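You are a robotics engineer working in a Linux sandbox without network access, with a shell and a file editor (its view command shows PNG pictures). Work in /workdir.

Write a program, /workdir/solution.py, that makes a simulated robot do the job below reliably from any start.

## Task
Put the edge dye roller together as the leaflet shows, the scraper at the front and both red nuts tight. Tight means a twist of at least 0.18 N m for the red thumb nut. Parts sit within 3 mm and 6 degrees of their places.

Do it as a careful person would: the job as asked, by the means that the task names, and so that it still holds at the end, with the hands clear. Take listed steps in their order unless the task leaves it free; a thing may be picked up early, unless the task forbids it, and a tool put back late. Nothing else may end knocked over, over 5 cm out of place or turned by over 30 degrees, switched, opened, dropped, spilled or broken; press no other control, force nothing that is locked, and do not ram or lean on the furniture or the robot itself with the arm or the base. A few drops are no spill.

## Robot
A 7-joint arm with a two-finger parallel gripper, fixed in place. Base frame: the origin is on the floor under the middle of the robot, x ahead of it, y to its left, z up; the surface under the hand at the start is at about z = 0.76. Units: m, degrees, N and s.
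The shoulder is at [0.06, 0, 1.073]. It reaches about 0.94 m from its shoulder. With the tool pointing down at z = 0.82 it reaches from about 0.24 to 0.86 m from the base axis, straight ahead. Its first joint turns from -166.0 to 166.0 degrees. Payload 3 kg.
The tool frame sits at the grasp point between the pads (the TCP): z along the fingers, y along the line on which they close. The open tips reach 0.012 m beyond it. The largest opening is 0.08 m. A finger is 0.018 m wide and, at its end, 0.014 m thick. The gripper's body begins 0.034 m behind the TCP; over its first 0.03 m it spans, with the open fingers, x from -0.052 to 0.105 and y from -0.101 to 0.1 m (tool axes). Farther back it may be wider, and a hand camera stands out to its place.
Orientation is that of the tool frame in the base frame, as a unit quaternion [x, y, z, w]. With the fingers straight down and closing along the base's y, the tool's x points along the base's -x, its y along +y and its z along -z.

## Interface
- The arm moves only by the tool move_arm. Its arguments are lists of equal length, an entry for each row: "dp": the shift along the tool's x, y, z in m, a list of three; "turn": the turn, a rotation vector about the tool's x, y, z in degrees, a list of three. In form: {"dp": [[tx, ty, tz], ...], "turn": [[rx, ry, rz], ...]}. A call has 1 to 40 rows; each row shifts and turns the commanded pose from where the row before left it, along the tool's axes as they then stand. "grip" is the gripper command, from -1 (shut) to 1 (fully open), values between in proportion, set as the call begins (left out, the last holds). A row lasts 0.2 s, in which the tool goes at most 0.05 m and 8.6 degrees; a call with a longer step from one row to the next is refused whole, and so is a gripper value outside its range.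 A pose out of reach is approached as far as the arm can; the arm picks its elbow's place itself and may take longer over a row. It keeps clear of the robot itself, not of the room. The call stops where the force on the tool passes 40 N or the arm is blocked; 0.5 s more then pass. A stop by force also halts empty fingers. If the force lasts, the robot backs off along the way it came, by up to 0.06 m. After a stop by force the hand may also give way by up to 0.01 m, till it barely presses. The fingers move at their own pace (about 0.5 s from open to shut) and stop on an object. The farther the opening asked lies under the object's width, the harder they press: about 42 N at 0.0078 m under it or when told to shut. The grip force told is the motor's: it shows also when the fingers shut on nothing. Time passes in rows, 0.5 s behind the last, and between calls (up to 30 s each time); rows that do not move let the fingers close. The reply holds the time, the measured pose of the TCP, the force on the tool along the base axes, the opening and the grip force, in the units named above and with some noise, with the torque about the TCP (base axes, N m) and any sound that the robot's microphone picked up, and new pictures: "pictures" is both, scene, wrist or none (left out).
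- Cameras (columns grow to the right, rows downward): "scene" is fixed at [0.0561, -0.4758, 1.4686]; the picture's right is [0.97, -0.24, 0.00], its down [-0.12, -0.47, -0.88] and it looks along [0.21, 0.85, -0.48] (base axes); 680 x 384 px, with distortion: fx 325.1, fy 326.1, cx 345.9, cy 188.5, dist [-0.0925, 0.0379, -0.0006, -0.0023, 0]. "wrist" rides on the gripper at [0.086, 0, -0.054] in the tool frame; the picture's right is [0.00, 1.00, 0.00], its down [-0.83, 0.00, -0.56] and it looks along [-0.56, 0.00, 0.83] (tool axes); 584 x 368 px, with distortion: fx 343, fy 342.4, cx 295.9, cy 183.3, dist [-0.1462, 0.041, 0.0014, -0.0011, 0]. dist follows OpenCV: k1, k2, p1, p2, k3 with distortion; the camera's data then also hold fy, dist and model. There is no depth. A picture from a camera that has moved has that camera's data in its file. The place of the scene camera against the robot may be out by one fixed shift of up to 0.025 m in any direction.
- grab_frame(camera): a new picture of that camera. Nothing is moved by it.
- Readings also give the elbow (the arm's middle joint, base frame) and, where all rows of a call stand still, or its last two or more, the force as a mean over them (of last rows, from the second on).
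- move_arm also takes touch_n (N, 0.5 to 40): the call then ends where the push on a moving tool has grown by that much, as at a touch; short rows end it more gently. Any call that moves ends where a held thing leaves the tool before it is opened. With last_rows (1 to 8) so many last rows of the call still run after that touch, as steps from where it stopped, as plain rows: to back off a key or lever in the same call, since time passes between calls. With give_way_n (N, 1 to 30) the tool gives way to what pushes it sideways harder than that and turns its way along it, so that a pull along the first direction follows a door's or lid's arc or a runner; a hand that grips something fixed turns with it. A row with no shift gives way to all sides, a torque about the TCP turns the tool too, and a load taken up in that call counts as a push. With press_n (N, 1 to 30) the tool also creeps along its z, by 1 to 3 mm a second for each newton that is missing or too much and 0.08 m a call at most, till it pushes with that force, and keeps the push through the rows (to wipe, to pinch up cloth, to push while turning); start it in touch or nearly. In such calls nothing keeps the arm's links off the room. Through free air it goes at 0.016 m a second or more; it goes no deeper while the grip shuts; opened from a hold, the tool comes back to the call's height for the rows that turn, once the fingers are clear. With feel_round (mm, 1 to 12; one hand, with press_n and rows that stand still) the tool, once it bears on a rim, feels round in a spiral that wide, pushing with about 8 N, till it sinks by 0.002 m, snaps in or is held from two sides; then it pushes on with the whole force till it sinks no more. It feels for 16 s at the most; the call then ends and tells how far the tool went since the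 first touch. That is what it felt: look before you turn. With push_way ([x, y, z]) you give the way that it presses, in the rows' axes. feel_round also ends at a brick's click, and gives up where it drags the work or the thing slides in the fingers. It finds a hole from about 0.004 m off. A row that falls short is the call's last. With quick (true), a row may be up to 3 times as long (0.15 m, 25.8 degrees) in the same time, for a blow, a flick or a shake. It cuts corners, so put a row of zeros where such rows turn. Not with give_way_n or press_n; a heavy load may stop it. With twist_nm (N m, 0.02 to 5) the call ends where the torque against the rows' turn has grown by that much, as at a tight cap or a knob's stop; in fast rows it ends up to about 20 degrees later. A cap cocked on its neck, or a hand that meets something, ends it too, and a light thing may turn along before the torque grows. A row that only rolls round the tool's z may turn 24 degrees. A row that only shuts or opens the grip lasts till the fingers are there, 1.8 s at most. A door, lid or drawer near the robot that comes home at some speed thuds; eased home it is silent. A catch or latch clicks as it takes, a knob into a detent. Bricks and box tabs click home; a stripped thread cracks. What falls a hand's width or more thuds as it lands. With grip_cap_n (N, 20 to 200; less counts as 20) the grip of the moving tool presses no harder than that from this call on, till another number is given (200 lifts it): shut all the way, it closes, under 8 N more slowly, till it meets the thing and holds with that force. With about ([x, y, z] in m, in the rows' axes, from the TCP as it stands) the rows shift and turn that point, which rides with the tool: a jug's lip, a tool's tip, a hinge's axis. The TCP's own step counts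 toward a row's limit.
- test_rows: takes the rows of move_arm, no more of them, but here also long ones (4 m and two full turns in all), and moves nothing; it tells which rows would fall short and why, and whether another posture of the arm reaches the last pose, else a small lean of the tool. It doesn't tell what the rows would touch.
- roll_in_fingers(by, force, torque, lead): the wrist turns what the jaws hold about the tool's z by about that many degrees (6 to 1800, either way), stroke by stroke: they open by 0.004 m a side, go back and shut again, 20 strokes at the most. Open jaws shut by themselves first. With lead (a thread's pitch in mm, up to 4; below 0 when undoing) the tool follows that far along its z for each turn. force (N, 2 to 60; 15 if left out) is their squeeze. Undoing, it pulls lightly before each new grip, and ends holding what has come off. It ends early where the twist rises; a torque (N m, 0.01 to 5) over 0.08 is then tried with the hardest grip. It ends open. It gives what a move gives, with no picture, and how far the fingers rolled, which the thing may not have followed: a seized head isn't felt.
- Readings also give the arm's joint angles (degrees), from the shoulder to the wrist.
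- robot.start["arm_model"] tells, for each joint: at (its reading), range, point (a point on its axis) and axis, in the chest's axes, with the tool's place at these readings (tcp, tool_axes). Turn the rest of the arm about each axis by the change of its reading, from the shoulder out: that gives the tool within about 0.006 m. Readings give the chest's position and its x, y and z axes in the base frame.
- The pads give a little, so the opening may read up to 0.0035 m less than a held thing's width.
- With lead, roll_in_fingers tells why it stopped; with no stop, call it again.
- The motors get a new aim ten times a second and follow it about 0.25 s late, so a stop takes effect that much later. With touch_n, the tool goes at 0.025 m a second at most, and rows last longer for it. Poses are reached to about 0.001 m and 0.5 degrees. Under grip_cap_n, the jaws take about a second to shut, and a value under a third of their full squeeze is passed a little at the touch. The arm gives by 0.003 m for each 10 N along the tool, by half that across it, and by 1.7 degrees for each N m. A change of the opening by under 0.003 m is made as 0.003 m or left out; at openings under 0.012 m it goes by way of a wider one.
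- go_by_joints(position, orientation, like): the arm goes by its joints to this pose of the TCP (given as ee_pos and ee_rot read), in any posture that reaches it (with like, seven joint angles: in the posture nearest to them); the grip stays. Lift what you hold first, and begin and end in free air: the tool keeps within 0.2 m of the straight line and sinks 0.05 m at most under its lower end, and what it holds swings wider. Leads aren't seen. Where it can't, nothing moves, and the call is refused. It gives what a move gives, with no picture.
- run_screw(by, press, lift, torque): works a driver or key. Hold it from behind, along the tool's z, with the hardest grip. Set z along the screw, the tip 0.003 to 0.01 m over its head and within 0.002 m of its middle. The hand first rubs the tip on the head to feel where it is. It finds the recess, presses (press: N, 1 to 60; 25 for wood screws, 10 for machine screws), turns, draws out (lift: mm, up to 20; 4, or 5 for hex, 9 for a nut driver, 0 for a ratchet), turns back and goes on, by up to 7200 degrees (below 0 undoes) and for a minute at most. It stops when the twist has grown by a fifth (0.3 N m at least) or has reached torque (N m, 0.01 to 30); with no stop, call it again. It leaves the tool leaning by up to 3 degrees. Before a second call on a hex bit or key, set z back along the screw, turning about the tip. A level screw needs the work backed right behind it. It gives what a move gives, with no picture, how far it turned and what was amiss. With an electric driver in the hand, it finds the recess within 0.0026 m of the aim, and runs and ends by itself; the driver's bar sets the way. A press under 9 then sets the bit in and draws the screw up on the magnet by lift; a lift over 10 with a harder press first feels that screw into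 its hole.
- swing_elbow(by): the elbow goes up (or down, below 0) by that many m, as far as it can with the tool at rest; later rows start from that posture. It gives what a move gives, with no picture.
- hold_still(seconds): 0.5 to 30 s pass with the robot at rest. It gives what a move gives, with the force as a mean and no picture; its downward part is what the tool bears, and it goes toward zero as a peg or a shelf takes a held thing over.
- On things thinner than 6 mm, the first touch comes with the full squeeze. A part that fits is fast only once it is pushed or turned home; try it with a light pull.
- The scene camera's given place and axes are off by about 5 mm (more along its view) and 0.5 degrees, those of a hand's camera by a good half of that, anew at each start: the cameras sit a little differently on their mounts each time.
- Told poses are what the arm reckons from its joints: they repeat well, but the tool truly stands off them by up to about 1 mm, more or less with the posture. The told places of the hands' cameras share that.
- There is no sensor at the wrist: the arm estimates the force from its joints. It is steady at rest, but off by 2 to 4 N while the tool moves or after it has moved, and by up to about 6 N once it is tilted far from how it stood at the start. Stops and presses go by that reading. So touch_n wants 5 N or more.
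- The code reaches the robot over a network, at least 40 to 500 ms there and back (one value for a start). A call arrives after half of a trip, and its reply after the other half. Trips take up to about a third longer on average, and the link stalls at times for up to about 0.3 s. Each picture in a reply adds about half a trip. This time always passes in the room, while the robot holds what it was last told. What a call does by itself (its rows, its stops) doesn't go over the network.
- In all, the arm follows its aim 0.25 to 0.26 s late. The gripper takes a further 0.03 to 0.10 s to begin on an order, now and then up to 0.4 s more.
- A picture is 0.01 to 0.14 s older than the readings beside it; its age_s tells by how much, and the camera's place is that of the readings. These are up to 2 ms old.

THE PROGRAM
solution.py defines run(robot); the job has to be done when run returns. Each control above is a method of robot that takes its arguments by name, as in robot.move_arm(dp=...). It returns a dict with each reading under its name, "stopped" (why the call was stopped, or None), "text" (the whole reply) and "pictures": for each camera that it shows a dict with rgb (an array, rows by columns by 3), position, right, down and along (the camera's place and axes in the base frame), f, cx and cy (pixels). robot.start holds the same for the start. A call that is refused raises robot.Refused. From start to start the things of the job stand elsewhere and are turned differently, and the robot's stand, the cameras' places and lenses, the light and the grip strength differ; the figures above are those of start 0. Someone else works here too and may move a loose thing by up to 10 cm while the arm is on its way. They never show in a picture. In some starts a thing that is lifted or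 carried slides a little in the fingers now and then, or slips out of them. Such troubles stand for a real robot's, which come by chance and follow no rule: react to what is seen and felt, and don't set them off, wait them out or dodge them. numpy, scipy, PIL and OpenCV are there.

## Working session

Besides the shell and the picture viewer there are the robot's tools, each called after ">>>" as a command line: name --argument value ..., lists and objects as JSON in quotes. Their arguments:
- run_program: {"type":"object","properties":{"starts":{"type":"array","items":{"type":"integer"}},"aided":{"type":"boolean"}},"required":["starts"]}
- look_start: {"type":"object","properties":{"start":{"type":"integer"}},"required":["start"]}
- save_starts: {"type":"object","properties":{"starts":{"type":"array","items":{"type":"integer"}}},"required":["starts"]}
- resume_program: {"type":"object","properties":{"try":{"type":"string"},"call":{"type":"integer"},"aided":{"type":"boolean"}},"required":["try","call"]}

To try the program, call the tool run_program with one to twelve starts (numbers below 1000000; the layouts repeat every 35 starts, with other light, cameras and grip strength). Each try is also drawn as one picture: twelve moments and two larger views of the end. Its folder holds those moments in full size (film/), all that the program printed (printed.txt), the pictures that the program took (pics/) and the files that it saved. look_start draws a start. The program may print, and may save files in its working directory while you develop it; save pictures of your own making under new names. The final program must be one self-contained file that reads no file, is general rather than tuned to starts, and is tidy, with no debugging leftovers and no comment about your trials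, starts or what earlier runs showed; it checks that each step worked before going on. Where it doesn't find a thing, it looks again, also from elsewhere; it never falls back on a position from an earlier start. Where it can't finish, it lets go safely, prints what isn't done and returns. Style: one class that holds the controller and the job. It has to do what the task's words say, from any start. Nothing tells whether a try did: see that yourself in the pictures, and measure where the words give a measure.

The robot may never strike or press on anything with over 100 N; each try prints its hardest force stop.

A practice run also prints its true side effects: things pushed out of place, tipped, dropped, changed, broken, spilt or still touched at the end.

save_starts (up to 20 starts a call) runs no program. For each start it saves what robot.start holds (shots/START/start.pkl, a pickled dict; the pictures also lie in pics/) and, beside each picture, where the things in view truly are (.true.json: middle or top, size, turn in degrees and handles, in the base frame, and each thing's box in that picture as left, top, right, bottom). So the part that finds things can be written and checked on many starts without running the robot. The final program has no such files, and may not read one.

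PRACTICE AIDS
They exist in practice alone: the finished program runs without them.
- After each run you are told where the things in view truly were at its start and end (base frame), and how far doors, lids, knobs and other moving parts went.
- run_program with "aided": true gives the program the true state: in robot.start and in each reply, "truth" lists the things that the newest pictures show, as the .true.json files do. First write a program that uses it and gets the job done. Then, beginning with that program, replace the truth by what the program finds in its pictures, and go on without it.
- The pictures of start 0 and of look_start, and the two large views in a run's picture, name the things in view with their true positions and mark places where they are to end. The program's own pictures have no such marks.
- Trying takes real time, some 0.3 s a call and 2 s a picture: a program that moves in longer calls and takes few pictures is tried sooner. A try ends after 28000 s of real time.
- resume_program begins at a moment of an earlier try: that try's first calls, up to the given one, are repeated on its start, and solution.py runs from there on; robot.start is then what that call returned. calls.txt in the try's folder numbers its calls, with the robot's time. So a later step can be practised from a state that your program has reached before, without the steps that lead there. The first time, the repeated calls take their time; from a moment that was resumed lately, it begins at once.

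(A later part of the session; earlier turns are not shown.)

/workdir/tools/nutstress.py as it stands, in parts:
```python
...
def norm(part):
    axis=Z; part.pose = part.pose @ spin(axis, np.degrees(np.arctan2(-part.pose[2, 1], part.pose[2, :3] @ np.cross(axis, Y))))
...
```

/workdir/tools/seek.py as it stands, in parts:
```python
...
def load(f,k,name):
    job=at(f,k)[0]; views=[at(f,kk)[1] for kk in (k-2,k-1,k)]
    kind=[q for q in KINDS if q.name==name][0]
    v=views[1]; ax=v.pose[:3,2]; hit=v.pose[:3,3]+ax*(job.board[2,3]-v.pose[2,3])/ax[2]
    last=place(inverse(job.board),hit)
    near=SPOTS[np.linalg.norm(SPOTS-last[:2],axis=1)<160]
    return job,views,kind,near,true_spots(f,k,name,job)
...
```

>>> run_program --starts '[170,171,172,173,174,175,176,177,178,179,180,181]' --aided false

```text
start 170: the program ran to its end; ended at 1030 s after 492 calls; force stops 0; side effects: none; picture: runs/047_start170/film.png
truly, at the start (base frame, m): dye tank middle [0.596, 0.556, 0.784], turned -25.0 degrees; orange scraper middle [0.465, 0.521, 0.788], turned -45.0 degrees; bearing block middle [0.547, 0.385, 0.791], turned 85.0 degrees; bearing block middle [0.515, 0.459, 0.791], turned -111.0 degrees; brass roller middle [0.772, 0.221, 0.794], turned -45.0 degrees; fence plate middle [0.837, 0.307, 0.777], turned -57.0 degrees; red thumb nut middle [0.843, 0.15, 0.781], turned -45.0 degrees; red thumb nut middle [0.917, 0.217, 0.781], turned -45.0 degrees; dye roller board middle [0.691, 0.38, 0.778], turned -45.0 degrees; dye roller base middle [0.712, 0.401, 0.81], turned -45.0 degrees
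truly, at the end (base frame, m): dye tank middle [0.712, 0.4, 0.804], turned -45.0 degrees; orange scraper middle [0.694, 0.384, 0.812], turned -46.0 degrees; bearing block middle [0.682, 0.431, 0.811], turned 134.0 degrees; bearing block middle [0.741, 0.371, 0.811], turned -45.0 degrees; brass roller middle [0.712, 0.401, 0.825], turned -45.0 degrees; fence plate middle [0.712, 0.401, 0.841], turned -45.0 degrees; red thumb nut middle [0.696, 0.444, 0.849], turned -61.0 degrees; red thumb nut middle [0.755, 0.385, 0.849], turned -110.0 degrees; dye roller base middle [0.711, 0.401, 0.81], turned -45.0 degrees; dye roller board middle [0.69, 0.379, 0.778], turned -45.0 degrees; cobbler's hammer middle [1.024, 0.443, 0.774], turned -84.0 degrees
The dye roller is assembled.

start 171: the program ran to its end; ended at 1112 s after 525 calls; force stops 0; side effects: none; picture: runs/047_start171/film.png
truly, at the start (base frame, m): dye tank middle [0.535, 0.352, 0.784], turned 126.0 degrees; orange scraper middle [0.429, 0.415, 0.788], turned -45.0 degrees; bearing block middle [0.52, 0.554, 0.791], turned -142.0 degrees; bearing block middle [0.639, 0.152, 0.791], turned 61.0 degrees; brass roller middle [0.737, 0.115, 0.794], turned -45.0 degrees; fence plate middle [0.853, 0.213, 0.777], turned -43.0 degrees; red thumb nut middle [0.808, 0.044, 0.781], turned -45.0 degrees; red thumb nut middle [0.882, 0.111, 0.781], turned -45.0 degrees; dye roller board middle [0.655, 0.274, 0.778], turned -45.0 degrees; dye roller base middle [0.677, 0.295, 0.81], turned -45.0 degrees
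truly, at the end (base frame, m): dye tank middle [0.677, 0.295, 0.804], turned -45.0 degrees; orange scraper middle [0.658, 0.279, 0.812], turned -45.0 degrees; bearing block middle [0.706, 0.265, 0.811], turned -45.0 degrees; bearing block middle [0.647, 0.325, 0.811], turned 135.0 degrees; brass roller middle [0.677, 0.296, 0.825], turned -45.0 degrees; fence plate middle [0.677, 0.295, 0.841], turned -45.0 degrees; red thumb nut middle [0.661, 0.339, 0.849], turned -60.0 degrees; red thumb nut middle [0.72, 0.279, 0.849], turned -77.0 degrees; dye roller base middle [0.676, 0.295, 0.81], turned -45.0 degrees; dye roller board middle [0.655, 0.274, 0.778], turned -45.0 degrees; cobbler's hammer middle [0.988, 0.337, 0.774], turned -84.0 degrees
The dye roller is assembled.

start 172: the program ran to its end; ended at 1212 s after 543 calls; force stops 0; side effects: none; picture: runs/047_start172/film.png
truly, at the start (base frame, m): dye tank middle [0.402, 0.316, 0.784], turned 46.0 degrees; orange scraper middle [0.288, 0.486, 0.788], turned -45.0 degrees; bearing block middle [0.315, 0.546, 0.791], turned 119.0 degrees; bearing block middle [0.348, 0.598, 0.791], turned -136.0 degrees; brass roller middle [0.519, 0.238, 0.791], turned -53.0 degrees; fence plate middle [0.694, 0.225, 0.777], turned -135.0 degrees; red thumb nut middle [0.666, 0.115, 0.781], turned -45.0 degrees; red thumb nut middle [0.735, 0.153, 0.781], turned 165.0 degrees; dye roller base middle [0.535, 0.366, 0.81], turned -45.0 degrees; dye roller board middle [0.514, 0.345, 0.778], turned -45.0 degrees
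truly, at the end (base frame, m): dye tank middle [0.536, 0.365, 0.804], turned -45.0 degrees; orange scraper middle [0.517, 0.348, 0.812], turned -45.0 degrees; bearing block middle [0.565, 0.335, 0.811], turned 135.0 degrees; bearing block middle [0.506, 0.394, 0.811], turned 135.0 degrees; brass roller middle [0.535, 0.364, 0.825], turned -45.0 degrees; fence plate middle [0.535, 0.365, 0.841], turned -45.0 degrees; red thumb nut middle [0.52, 0.409, 0.849], turned -48.0 degrees; red thumb nut middle [0.579, 0.35, 0.849], turned 123.0 degrees; dye roller base middle [0.535, 0.365, 0.81], turned -45.0 degrees; dye roller board middle [0.514, 0.344, 0.778], turned -45.0 degrees; cobbler's hammer middle [0.847, 0.408, 0.774], turned -84.0 degrees
The dye roller is assembled.

start 173: the program ran to its end; ended at 1206 s after 506 calls; force stops 0; side effects: none; picture: runs/047_start173/film.png
truly, at the start (base frame, m): dye tank middle [0.479, 0.31, 0.784], turned -148.0 degrees; orange scraper middle [0.394, 0.45, 0.788], turned -45.0 degrees; bearing block middle [0.534, 0.394, 0.791], turned -155.0 degrees; bearing block middle [0.421, 0.405, 0.791], turned -37.0 degrees; brass roller middle [0.701, 0.15, 0.794], turned -45.0 degrees; fence plate middle [0.794, 0.199, 0.777], turned 27.0 degrees; red thumb nut middle [0.758, 0.092, 0.781], turned -60.0 degrees; red thumb nut middle [0.846, 0.146, 0.781], turned -45.0 degrees
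truly, at the end (base frame, m): dye tank middle [0.642, 0.332, 0.804], turned -46.0 degrees; orange scraper middle [0.625, 0.315, 0.812], turned -45.0 degrees; bearing block middle [0.614, 0.362, 0.811], turned 134.0 degrees; bearing block middle [0.672, 0.302, 0.811], turned -46.0 degrees; brass roller middle [0.643, 0.333, 0.825], turned -46.0 degrees; fence plate middle [0.644, 0.332, 0.841], turned -46.0 degrees; red thumb nut middle [0.628, 0.376, 0.849], turned -84.0 degrees; red thumb nut middle [0.686, 0.316, 0.849], turned -72.0 degrees; dye roller base middle [0.643, 0.332, 0.81], turned -46.0 degrees; dye roller board middle [0.621, 0.31, 0.778], turned -45.0 degrees; cobbler's hammer middle [0.953, 0.372, 0.774], turned -84.0 degrees
The dye roller is assembled.

start 174: the program ran to its end; ended at 1479 s after 568 calls; force stops 0; side effects: none; picture: runs/047_start174/film.png
truly, at the start (base frame, m): dye tank middle [0.489, 0.553, 0.784], turned 136.0 degrees; orange scraper middle [0.394, 0.592, 0.788], turned -45.0 degrees; bearing block middle [0.502, 0.668, 0.791], turned 74.0 degrees; bearing block middle [0.53, 0.432, 0.791], turned 120.0 degrees; brass roller middle [0.689, 0.297, 0.791], turned 39.0 degrees; fence plate middle [0.776, 0.366, 0.777], turned -45.0 degrees; red thumb nut middle [0.772, 0.221, 0.781], turned -45.0 degrees; red thumb nut middle [0.824, 0.251, 0.781], turned -143.0 degrees
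truly, at the end (base frame, m): dye tank middle [0.64, 0.47, 0.804], turned -45.0 degrees; orange scraper middle [0.622, 0.453, 0.812], turned -45.0 degrees; bearing block middle [0.611, 0.5, 0.811], turned 135.0 degrees; bearing block middle [0.669, 0.441, 0.811], turned 135.0 degrees; brass roller middle [0.64, 0.47, 0.825], turned 135.0 degrees; fence plate middle [0.64, 0.47, 0.841], turned -45.0 degrees; red thumb nut middle [0.624, 0.514, 0.849], turned -77.0 degrees; red thumb nut middle [0.684, 0.455, 0.849], turned 102.0 degrees; dye roller base middle [0.64, 0.47, 0.81], turned -45.0 degrees; dye roller board middle [0.62, 0.45, 0.778], turned -45.0 degrees; cobbler's hammer middle [0.953, 0.513, 0.774], turned -84.0 degrees
The dye roller is assembled.

start 175: the program ran to its end; ended at 1423 s after 658 calls; force stops 0; side effects: none; picture: runs/047_start175/film.png
truly, at the start (base frame, m): dye tank middle [0.36, 0.613, 0.784], turned -19.0 degrees; orange scraper middle [0.323, 0.521, 0.788], turned -45.0 degrees; bearing block middle [0.264, 0.52, 0.791], turned -121.0 degrees; bearing block middle [0.366, 0.456, 0.791], turned 68.0 degrees; brass roller middle [0.631, 0.221, 0.794], turned -45.0 degrees; fence plate middle [0.705, 0.295, 0.777], turned -45.0 degrees; red thumb nut middle [0.702, 0.158, 0.781], turned -121.0 degrees; red thumb nut middle [0.776, 0.217, 0.781], turned -45.0 degrees; dye roller board middle [0.549, 0.38, 0.778], turned -45.0 degrees; dye roller base middle [0.57, 0.401, 0.81], turned -45.0 degrees
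truly, at the end (base frame, m): dye tank middle [0.571, 0.401, 0.804], turned -45.0 degrees; orange scraper middle [0.553, 0.383, 0.812], turned -45.0 degrees; bearing block middle [0.601, 0.37, 0.811], turned -45.0 degrees; bearing block middle [0.541, 0.43, 0.811], turned 135.0 degrees; brass roller middle [0.571, 0.4, 0.825], turned -45.0 degrees; fence plate middle [0.571, 0.4, 0.841], turned -44.0 degrees; red thumb nut middle [0.555, 0.444, 0.849], turned -122.0 degrees; red thumb nut middle [0.614, 0.385, 0.849], turned 36.0 degrees; dye roller base middle [0.571, 0.4, 0.81], turned -45.0 degrees; dye roller board middle [0.55, 0.379, 0.778], turned -45.0 degrees; cobbler's hammer middle [0.882, 0.443, 0.774], turned -84.0 degrees
The dye roller is assembled.

start 176: the program ran to its end; ended at 1111 s after 514 calls; force stops 0; side effects: none; picture: runs/047_start176/film.png
truly, at the start (base frame, m): dye tank middle [0.621, 0.326, 0.784], turned 40.0 degrees; orange scraper middle [0.429, 0.557, 0.788], turned -45.0 degrees; bearing block middle [0.531, 0.466, 0.791], turned -34.0 degrees; bearing block middle [0.503, 0.589, 0.791], turned -45.0 degrees; brass roller middle [0.737, 0.256, 0.794], turned -45.0 degrees; fence plate middle [0.811, 0.331, 0.777], turned -45.0 degrees; red thumb nut middle [0.807, 0.186, 0.781], turned -45.0 degrees; red thumb nut middle [0.882, 0.253, 0.781], turned -45.0 degrees
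truly, at the end (base frame, m): dye tank middle [0.678, 0.436, 0.804], turned -45.0 degrees; orange scraper middle [0.66, 0.419, 0.812], turned -45.0 degrees; bearing block middle [0.649, 0.467, 0.811], turned -45.0 degrees; bearing block middle [0.707, 0.407, 0.811], turned -45.0 degrees; brass roller middle [0.678, 0.437, 0.825], turned -45.0 degrees; fence plate middle [0.678, 0.437, 0.841], turned -45.0 degrees; red thumb nut middle [0.663, 0.481, 0.849], turned -53.0 degrees; red thumb nut middle [0.722, 0.421, 0.849], turned -59.0 degrees; dye roller base middle [0.678, 0.437, 0.81], turned -45.0 degrees; dye roller board middle [0.656, 0.415, 0.778], turned -45.0 degrees; cobbler's hammer middle [0.988, 0.478, 0.774], turned -84.0 degrees
The dye roller is assembled.

start 177: the program ran to its end; ended at 1148 s after 510 calls; force stops 0; side effects: none; picture: runs/047_start177/film.png
truly, at the start (base frame, m): dye tank middle [0.438, 0.263, 0.783], turned 42.0 degrees; orange scraper middle [0.288, 0.486, 0.788], turned -45.0 degrees; bearing block middle [0.305, 0.566, 0.791], turned -28.0 degrees; bearing block middle [0.334, 0.442, 0.791], turned 124.0 degrees; brass roller middle [0.595, 0.185, 0.794], turned -45.0 degrees; fence plate middle [0.67, 0.26, 0.777], turned -45.0 degrees; red thumb nut middle [0.671, 0.135, 0.781], turned -43.0 degrees; red thumb nut middle [0.74, 0.182, 0.781], turned -45.0 degrees
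truly, at the end (base frame, m): dye tank middle [0.536, 0.365, 0.804], turned -45.0 degrees; orange scraper middle [0.518, 0.347, 0.812], turned -45.0 degrees; bearing block middle [0.506, 0.394, 0.811], turned -45.0 degrees; bearing block middle [0.565, 0.335, 0.811], turned 135.0 degrees; brass roller middle [0.536, 0.365, 0.825], turned -45.0 degrees; fence plate middle [0.535, 0.365, 0.841], turned -45.0 degrees; red thumb nut middle [0.579, 0.349, 0.849], turned -62.0 degrees; red thumb nut middle [0.52, 0.408, 0.849], turned -66.0 degrees; dye roller base middle [0.535, 0.365, 0.81], turned -45.0 degrees; dye roller board middle [0.514, 0.343, 0.778], turned -45.0 degrees; cobbler's hammer middle [0.847, 0.407, 0.774], turned -84.0 degrees
The dye roller is assembled.

start 178: the program ran to its end; ended at 1315 s after 622 calls; force stops 0; side effects: none; picture: runs/047_start178/film.png
truly, at the start (base frame, m): dye tank middle [0.528, 0.211, 0.784], turned -169.0 degrees; orange scraper middle [0.359, 0.415, 0.788], turned -45.0 degrees; bearing block middle [0.49, 0.422, 0.791], turned -93.0 degrees; bearing block middle [0.369, 0.543, 0.767], turned 129.0 degrees; brass roller middle [0.666, 0.115, 0.794], turned -45.0 degrees; fence plate middle [0.74, 0.189, 0.777], turned -45.0 degrees; red thumb nut middle [0.737, 0.044, 0.781], turned -45.0 degrees; red thumb nut middle [0.811, 0.111, 0.781], turned -45.0 degrees; dye roller board middle [0.585, 0.274, 0.778], turned -45.0 degrees; dye roller base middle [0.606, 0.295, 0.81], turned -45.0 degrees
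truly, at the end (base frame, m): dye tank middle [0.607, 0.297, 0.804], turned -45.0 degrees; orange scraper middle [0.59, 0.279, 0.812], turned -45.0 degrees; bearing block middle [0.578, 0.327, 0.811], turned -45.0 degrees; bearing block middle [0.637, 0.267, 0.811], turned 135.0 degrees; brass roller middle [0.607, 0.298, 0.825], turned -45.0 degrees; fence plate middle [0.607, 0.296, 0.841], turned -46.0 degrees; red thumb nut middle [0.592, 0.34, 0.849], turned -44.0 degrees; red thumb nut middle [0.651, 0.281, 0.849], turned -69.0 degrees; dye roller base middle [0.607, 0.296, 0.81], turned -45.0 degrees; dye roller board middle [0.586, 0.275, 0.778], turned -45.0 degrees; cobbler's hammer middle [0.918, 0.337, 0.774], turned -84.0 degrees
The dye roller is assembled.

start 179: the program ran to its end; ended at 1090 s after 508 calls; force stops 0; side effects: none; picture: runs/047_start179/film.png
truly, at the start (base frame, m): dye tank middle [0.556, 0.395, 0.784], turned 114.0 degrees; orange scraper middle [0.429, 0.556, 0.788], turned -45.0 degrees; bearing block middle [0.421, 0.489, 0.789], turned 104.0 degrees; bearing block middle [0.445, 0.628, 0.791], turned -146.0 degrees; brass roller middle [0.737, 0.256, 0.794], turned -45.0 degrees; fence plate middle [0.811, 0.33, 0.777], turned -45.0 degrees; red thumb nut middle [0.808, 0.185, 0.781], turned -45.0 degrees; red thumb nut middle [0.851, 0.206, 0.781], turned -67.0 degrees; dye roller board middle [0.655, 0.415, 0.778], turned -45.0 degrees; dye roller base middle [0.677, 0.436, 0.81], turned -45.0 degrees
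truly, at the end (base frame, m): dye tank middle [0.675, 0.436, 0.804], turned -45.0 degrees; orange scraper middle [0.658, 0.418, 0.812], turned -45.0 degrees; bearing block middle [0.704, 0.406, 0.811], turned -45.0 degrees; bearing block middle [0.645, 0.466, 0.811], turned 134.0 degrees; brass roller middle [0.675, 0.435, 0.825], turned -45.0 degrees; fence plate middle [0.675, 0.436, 0.841], turned -45.0 degrees; red thumb nut middle [0.659, 0.48, 0.849], turned -64.0 degrees; red thumb nut middle [0.718, 0.42, 0.849], turned -130.0 degrees; dye roller base middle [0.675, 0.436, 0.81], turned -45.0 degrees; dye roller board middle [0.654, 0.415, 0.778], turned -45.0 degrees; cobbler's hammer middle [0.988, 0.478, 0.774], turned -84.0 degrees
The dye roller is assembled.

start 180: the program ran to its end; ended at 1382 s after 757 calls; force stops 0; side effects: none; picture: runs/047_start180/film.png
truly, at the start (base frame, m): dye tank middle [0.857, 0.03, 0.784], turned -90.0 degrees; orange scraper middle [0.747, 0.14, 0.788], turned -90.0 degrees; bearing block middle [0.705, -0.028, 0.791], turned -177.0 degrees; bearing block middle [0.804, 0.097, 0.791], turned -66.0 degrees; brass roller middle [0.752, -0.29, 0.794], turned -90.0 degrees; fence plate middle [0.867, -0.303, 0.777], turned -170.0 degrees; red thumb nut middle [0.752, -0.39, 0.781], turned -90.0 degrees; red thumb nut middle [0.852, -0.395, 0.781], turned -90.0 degrees
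truly, at the end (base frame, m): dye tank middle [0.837, -0.12, 0.804], turned -90.0 degrees; orange scraper middle [0.812, -0.121, 0.812], turned -89.0 degrees; bearing block middle [0.837, -0.163, 0.811], turned 90.0 degrees; bearing block middle [0.837, -0.079, 0.811], turned -90.0 degrees; brass roller middle [0.837, -0.121, 0.825], turned -90.0 degrees; fence plate middle [0.837, -0.121, 0.841], turned -90.0 degrees; red thumb nut middle [0.856, -0.078, 0.849], turned -103.0 degrees; red thumb nut middle [0.857, -0.162, 0.849], turned -161.0 degrees; dye roller base middle [0.837, -0.12, 0.81], turned -90.0 degrees; dye roller board middle [0.807, -0.121, 0.778], turned -90.0 degrees; cobbler's hammer middle [1.087, -0.311, 0.774], turned -129.0 degrees
The dye roller is assembled.

start 181: the program ran to its end; ended at 1157 s after 525 calls; force stops 0; side effects: none; picture: runs/047_start181/film.png
truly, at the start (base frame, m): dye tank middle [0.521, 0.432, 0.784], turned 176.0 degrees; orange scraper middle [0.429, 0.486, 0.788], turned -45.0 degrees; bearing block middle [0.479, 0.514, 0.791], turned -76.0 degrees; bearing block middle [0.618, 0.471, 0.791], turned -180.0 degrees; brass roller middle [0.737, 0.186, 0.794], turned -45.0 degrees; fence plate middle [0.822, 0.287, 0.777], turned -128.0 degrees; red thumb nut middle [0.807, 0.115, 0.781], turned -45.0 degrees; red thumb nut middle [0.88, 0.164, 0.781], turned 9.0 degrees; dye roller board middle [0.655, 0.345, 0.778], turned -45.0 degrees; dye roller base middle [0.677, 0.366, 0.81], turned -45.0 degrees
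truly, at the end (base frame, m): dye tank middle [0.676, 0.366, 0.804], turned -45.0 degrees; orange scraper middle [0.659, 0.349, 0.812], turned -45.0 degrees; bearing block middle [0.705, 0.337, 0.811], turned -45.0 degrees; bearing block middle [0.647, 0.396, 0.811], turned 135.0 degrees; brass roller middle [0.677, 0.366, 0.825], turned -45.0 degrees; fence plate middle [0.676, 0.367, 0.841], turned -45.0 degrees; red thumb nut middle [0.661, 0.41, 0.849], turned -59.0 degrees; red thumb nut middle [0.72, 0.35, 0.849], turned -21.0 degrees; dye roller base middle [0.676, 0.366, 0.81], turned -45.0 degrees; dye roller board middle [0.655, 0.345, 0.778], turned -45.0 degrees; cobbler's hammer middle [0.988, 0.408, 0.774], turned -84.0 degrees
The dye roller is assembled.
```

```bash
cd /workdir && ls runs/047_start180 && head -c 1500 runs/047_start180/calls.txt && echo ... && tail -n 32 runs/047_start180/calls.txt | cut -c1-260; cat runs/047_start180/printed.txt
```

```text
calls.txt
film
film.png
pics
printed.txt
solution.py
1 3.7 s move_arm
2 4.5 s move_arm
3 7.7 s move_arm
4 8.5 s move_arm
5 11.4 s move_arm
6 12.2 s move_arm
7 14.8 s move_arm
8 15.6 s move_arm
9 21.7 s move_arm
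10 22.5 s move_arm
11 26.0 s move_arm
12 26.8 s move_arm
13 29.0 s move_arm
14 29.8 s move_arm
15 31.9 s move_arm
16 32.7 s move_arm
17 38.4 s move_arm
18 39.1 s move_arm
19 68.8 s move_arm
20 69.6 s move_arm
21 74.4 s move_arm
22 75.2 s move_arm
23 77.9 s move_arm
24 82.1 s move_arm
25 82.9 s move_arm
26 85.2 s move_arm
27 86.7 s move_arm
28 88.1 s move_arm
29 90.1 s move_arm
30 94.1 s move_arm
31 94.9 s move_arm
32 97.2 s move_arm
33 98.2 s move_arm
34 99.2 s move_arm
35 100.2 s move_arm
36 101.2 s move_arm
37 102.0 s move_arm
38 104.7 s move_arm
39 105.5 s move_arm
40 108.1 s move_arm
41 108.9 s move_arm
42 111.7 s move_arm
43 112.7 s move_arm
44 114.3 s move_arm
45 115.1 s move_arm
46 122.4 s move_arm
47 123.2 s move_arm
48 126.7 s move_arm
49 127.5 s move_arm
50 129.8 s move_arm
51 132.4 s move_arm
52 133.2 s move_arm
53 134.3 s move_arm
54 136.7 s move_arm
55 138.1 s move_arm
56 139.6 s move_arm
57 141.4 s move_arm
58 145.6 s move_arm
59 146.4 s move_arm
60 148.4 s move_arm
61 149.4 s move_arm
62 150.6 s move_arm
63 151.4 s move_arm
64 153.7 s move_arm
65 154.5 s move_arm
66 156.9 s move_arm
67 157.7 s move_arm
68 161.1 s move_arm
69 161.9 s move_arm
70 164.3 s move_arm
71 165.3 s move_arm
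72 167.1 s move_arm
73 167.9 s move_arm
74 172.9 s move_arm
75 173.7 s move_arm
76 177.9 s move_arm
77 178.7 s move_arm
78 180....
726 1315.3 s move_arm
727 1317.6 s move_arm
728 1318.4 s move_arm
729 1321.4 s move_arm
730 1322.2 s move_arm
731 1324.2 s move_arm
732 1325.2 s move_arm
733 1326.2 s move_arm
734 1327.4 s move_arm
735 1335.0 s move_arm
736 1336.4 s move_arm
737 1341.4 s move_arm
738 1342.2 s move_arm
739 1344.3 s move_arm
740 1350.0 s move_arm
741 1351.0 s move_arm
742 1356.1 s move_arm
743 1356.9 s move_arm
744 1359.0 s move_arm
745 1360.0 s move_arm
746 1361.0 s move_arm
747 1362.2 s move_arm
748 1363.4 s move_arm
749 1365.2 s move_arm
750 1366.2 s move_arm
751 1367.6 s move_arm
752 1373.6 s move_arm
753 1374.4 s move_arm
754 1377.1 s move_arm
755 1377.9 s move_arm
756 1380.6 s move_arm
757 1381.4 s move_arm
The dye roller is assembled.
```

View /workdir/runs/047_start180/film.png

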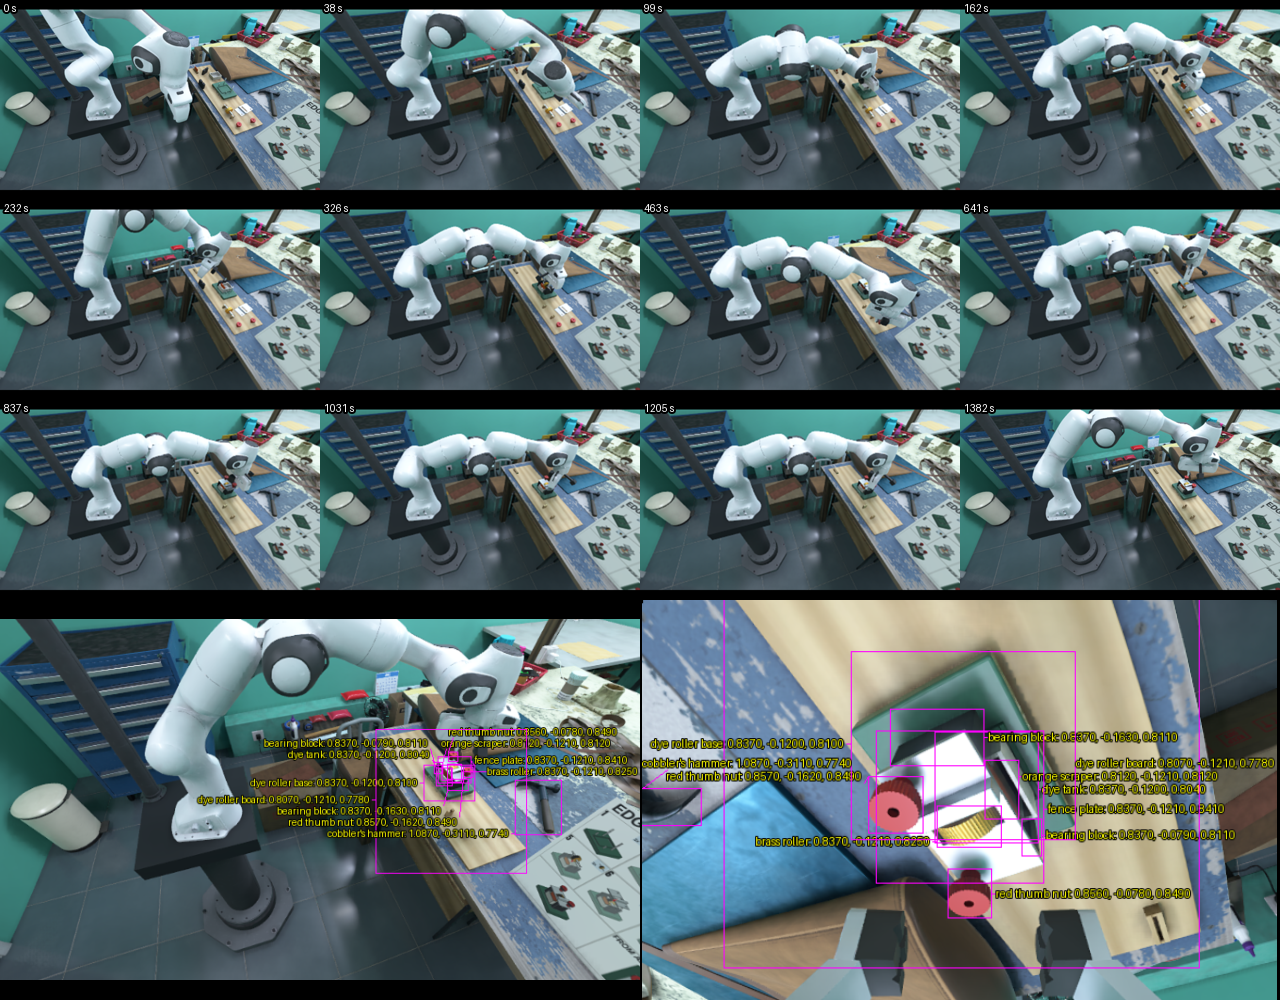

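```bash
cd /workdir && cp solution.py final_solution.py && cmp solution.py runs/047_start180/solution.py && ls exp tools && ls runs/047_start175/pics | head -8 && ls runs/047_start175/pics | wc -l && cat runs/047_start175/pics/$(ls runs/047_start175/pics | grep json | sed -n 5p); cat build.sh; cat src/zz_dev.py | head -80
```

```text
exp:
cur.py
drop.py
mk.sh
n1.py
n2.py
n3.py
n4.py
r1.py
r2.py
r3.py
r4.py
r5.py
s1.py
s2.py
s3.py
s4.py

tools:
bundle.py
col.py
det.py
det2.py
det3.py
dev.py
dims.py
episodes.py
lay.py
log.txt
mont.py
nutstress.py
ortho.py
plan.py
prof.py
seek.py
sheet.py
stress.py
sub.py
t1.py
t10.py
t11.py
t12.py
t13.py
t14.py
t15.py
t16.py
t17.py
t18.py
t19.py
t2.py
t20.py
t21.py
t3.py
t4.py
t5.py
t6.py
t7.py
t8.py
t9.py
tr.py
000_scene.json
000_scene.png
000_wrist.json
000_wrist.png
002_wrist.json
002_wrist.png
005_wrist.json
005_wrist.png
350
{"position": [0.4592, 0.4577, 0.9887], "right": [0.5276, 0.8476, 0.0564], "down": [0.7028, -0.4729, 0.5315], "along": [0.4772, -0.2408, -0.8452], "f": 343.0, "cx": 295.9, "cy": 183.3, "fy": 342.4, "dist": [-0.1462, 0.041, 0.0014, -0.0011, 0], "model": "radial", "age_s": 0.124}cat /workdir/src/*.py $1 > /workdir/solution.py


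import pickle
TRACE = []
CALLS = [0]


def log(*a):
    np.set_printoptions(suppress=True, precision=2, linewidth=200)
    words = [f"[c{CALLS[0]} p{len(TRACE)}]", *[round(float(x), 2) if isinstance(x, (float, np.floating)) else x for x in a]]
    with open("log.txt", "a") as f:
        print(*words, file=f)
    if str(a[0]).isupper():
        print(*words)


def state_of(job):
    return dict(mount=job.mount, cam=job.camera_on_tool, base=job.base and job.base.pose, board=job.board, leaflet=job.leaflet, tool=job.tool, width=job.width,
                calls=CALLS[0], truth=job.reply.get("truth"), parts=[dict({k: v for k, v in vars(p).items() if k not in ("kind", "form")},
                                            kind=[k.name for k in KINDS].index(p.kind.name), held=p is job.held) for p in job.parts])


_snap, _read = DyeRollerJob.snap, DyeRollerJob.read


def snap(self):
    view = _snap(self)
    TRACE.append(state_of(self))
    pickle.dump(TRACE, open("trace.pkl", "wb"))
    return view


def read(self, reply):
    CALLS[0] += reply is not self.robot.start
    return _read(self, reply)


DyeRollerJob.snap, DyeRollerJob.read = snap, read


def restore(robot, folder, index=-1, layout=0):
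    """Dev only: the job as it stood at one picture of an earlier try."""
    now = robot.start
    start = pickle.load(open(f"/workdir/shots/{layout}/start.pkl", "rb"))
    job = DyeRollerJob(Record(start=start))
    job.robot = robot
    state = pickle.load(open(f"/workdir/runs/{folder}/trace.pkl", "rb"))[index]
    job.mount, job.camera_on_tool, job.camera_samples = state["mount"], state["cam"], 30
    job.base = Record(form=BASE, pose=state["base"])
    job.leaflet = state.get("leaflet")
    job.set_board(state.get("board", state["base"]))
    for entry in state["parts"]:
        kind = KINDS[entry["kind"]]
        part = Record(**dict(entry, kind=kind, form=kind.form))
        job.parts.append(part)
        if entry["held"]:
            job.held = part
    job.tool, job.width = state["tool"], state["width"]
    if now is not None:
        job.read(now)
    CALLS[0] = state["calls"]
    return job
```

```bash
cd /workdir && cat > /tmp/rec.py <<'E'
import json,glob,numpy as np,os
base={170:(.712,.401),171:(.677,.295),172:(.535,.366),173:(.642,.331),174:(.641,.471),175:(.570,.401),176:(.677,.436),177:(.535,.366),178:(.606,.295),179:(.677,.436),180:(.837,-.120),181:(.677,.366)}
for s,b in base.items():
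    fs=sorted(glob.glob(f'runs/047_start{s}/pics/*_wrist.json'),key=lambda f:int(os.path.basename(f).split('_')[0]))
    p=np.array([*b,.769+.030]); hits=[]
    for i,f in enumerate(fs):
        d=json.load(open(f)); c=np.array(d['position']); a=np.array(d['along'])
        t=(p-c)@a; off=np.linalg.norm(p-c-t*a)
        if i>7 and off<.012 and min(abs(t-k) for k in (.26,.33,.40))<.008: hits.append((os.path.basename(f)[:-11],round(t,3),round(off,3)))
    print(s,len(fs),hits)
E
python /tmp/rec.py; cat exp/n4.py | head -60
```

```text
170 118 [('541', np.float64(0.265), np.float64(0.008)), ('543', np.float64(0.263), np.float64(0.008)), ('545', np.float64(0.261), np.float64(0.01))]
171 119 [('576', np.float64(0.264), np.float64(0.009)), ('578', np.float64(0.261), np.float64(0.011)), ('580', np.float64(0.262), np.float64(0.011))]
172 141 [('175', np.float64(0.262), np.float64(0.002)), ('188', np.float64(0.263), np.float64(0.011)), ('190', np.float64(0.263), np.float64(0.011)), ('192', np.float64(0.265), np.float64(0.008)), ('237', np.float64(0.262), np.float64(0.002)), ('244', np.float64(0.263), np.float64(0.011)), ('246', np.float64(0.264), np.float64(0.011)), ('248', np.float64(0.265), np.float64(0.008)), ('593', np.float64(0.264), np.float64(0.01)), ('595', np.float64(0.263), np.float64(0.011)), ('597', np.float64(0.265), np.float64(0.007))]
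173 118 [('557', np.float64(0.262), np.float64(0.011)), ('561', np.float64(0.261), np.float64(0.011))]
174 149 [('235', np.float64(0.261), np.float64(0.001)), ('248', np.float64(0.263), np.float64(0.009)), ('250', np.float64(0.262), np.float64(0.011)), ('253', np.float64(0.263), np.float64(0.01)), ('294', np.float64(0.26), np.float64(0.001)), ('307', np.float64(0.262), np.float64(0.009)), ('309', np.float64(0.263), np.float64(0.011)), ('311', np.float64(0.263), np.float64(0.009)), ('624', np.float64(0.264), np.float64(0.009)), ('626', np.float64(0.264), np.float64(0.011)), ('628', np.float64(0.264), np.float64(0.008))]
175 174 [('176', np.float64(0.261), np.float64(0.002)), ('191', np.float64(0.262), np.float64(0.011)), ('193', np.float64(0.263), np.float64(0.009)), ('211', np.float64(0.261), np.float64(0.001)), ('226', np.float64(0.262), np.float64(0.01)), ('228', np.float64(0.264), np.float64(0.01)), ('307', np.float64(0.26), np.float64(0.002)), ('320', np.float64(0.263), np.float64(0.011)), ('322', np.float64(0.261), np.float64(0.011)), ('324', np.float64(0.264), np.float64(0.009)), ('375', np.float64(0.26), np.float64(0.001)), ('388', np.float64(0.263), np.float64(0.01)), ('390', np.float64(0.262), np.float64(0.01)), ('392', np.float64(0.264), np.float64(0.009)), ('711', np.float64(0.262), np.float64(0.011)), ('713', np.float64(0.262), np.float64(0.009)), ('715', np.float64(0.264), np.float64(0.009))]
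176 120 [('564', np.float64(0.261), np.float64(0.012)), ('568', np.float64(0.264), np.float64(0.009))]
177 118 [('560', np.float64(0.263), np.float64(0.01)), ('562', np.float64(0.264), np.float64(0.008)), ('564', np.float64(0.265), np.float64(0.008))]
178 155 [('291', np.float64(0.261), np.float64(0.003)), ('303', np.float64(0.262), np.float64(0.011)), ('305', np.float64(0.261), np.float64(0.012)), ('308', np.float64(0.263), np.float64(0.011)), ('475', np.float64(0.261), np.float64(0.002)), ('487', np.float64(0.263), np.float64(0.01)), ('491', np.float64(0.262), np.float64(0.01))]
179 119 [('558', np.float64(0.265), np.float64(0.005)), ('560', np.float64(0.264), np.float64(0.007)), ('562', np.float64(0.262), np.float64(0.011))]
180 155 [('811', np.float64(0.262), np.float64(0.01)), ('813', np.float64(0.264), np.float64(0.009)), ('815', np.float64(0.264), np.float64(0.008))]
181 130 [('381', np.float64(0.26), np.float64(0.003)), ('394', np.float64(0.265), np.float64(0.008)), ('396', np.float64(0.262), np.float64(0.011)), ('398', np.float64(0.261), np.float64(0.011)), ('576', np.float64(0.265), np.float64(0.008)), ('578', np.float64(0.262), np.float64(0.011)), ('580', np.float64(0.262), np.float64(0.012))]


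def brief(r):
    return " | ".join(l for l in r["text"].split("\n") if not l.startswith(("ee_", "wrist", "joint", "elbow", "chest", "truth", "t:", "mean", "torque", "grip")))


def twist(job, n=4):
    t = []
    for _ in range(n):
        job.follow([job.tool])
        t.append(job.reply["torque"][2])
    return np.array(t)


def run(robot):
    job = restore(robot, "015_start0")
    job.follow([job.tool @ spin(Z, -20 * k) for k in range(1, 2)])
    log("open, after back", twist(job))
    job.set_fingers(0)
    job.go(job.tool @ spin(Z, -100))
    log("undone", twist(job))
    for k in range(40):
        job.follow([job.tool @ spin(Z, 2 * i) for i in (1, 2, 3, 4)], pictures="wrist")
        b = brief(job.reply)
        yaw = [t for t in job.reply.get("truth", []) if "nut" in t["name"]][0]["yaw"]
        t = twist(job)
        log(k, job.reply["joint angles"][6], yaw, t, t.mean(), job.force, b)
        if job.reply["joint angles"][6] > 150: break
```

```bash
cd /workdir && cat > /tmp/sh.py <<'E'
import glob,os,numpy as np,cv2
ev=[(172,175),(172,237),(174,235),(174,294),(175,176),(175,211),(175,307),(175,375),(178,291),(178,475),(181,381)]
rows=[]
for s,n in ev:
    fs=sorted(glob.glob(f'runs/047_start{s}/pics/*_wrist.png'),key=lambda f:int(os.path.basename(f).split('_')[0]))
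    ns=[int(os.path.basename(f).split('_')[0]) for f in fs]; i=ns.index(n)
    row=[]
    for k in range(i-3,i+3):
        im=cv2.resize(cv2.imread(fs[k]),(320,202),interpolation=cv2.INTER_AREA)
        cv2.putText(im,f'{s}:{ns[k]}',(3,14),0,.5,(0,0,255) if k==i else (0,255,255),2); row.append(im)
    rows.append(np.hstack(row))
cv2.imwrite('/tmp/ev_a.png',np.vstack(rows[:6])); cv2.imwrite('/tmp/ev_b.png',np.vstack(rows[6:]))
E
python /tmp/sh.py
```

```text
(no output)
```

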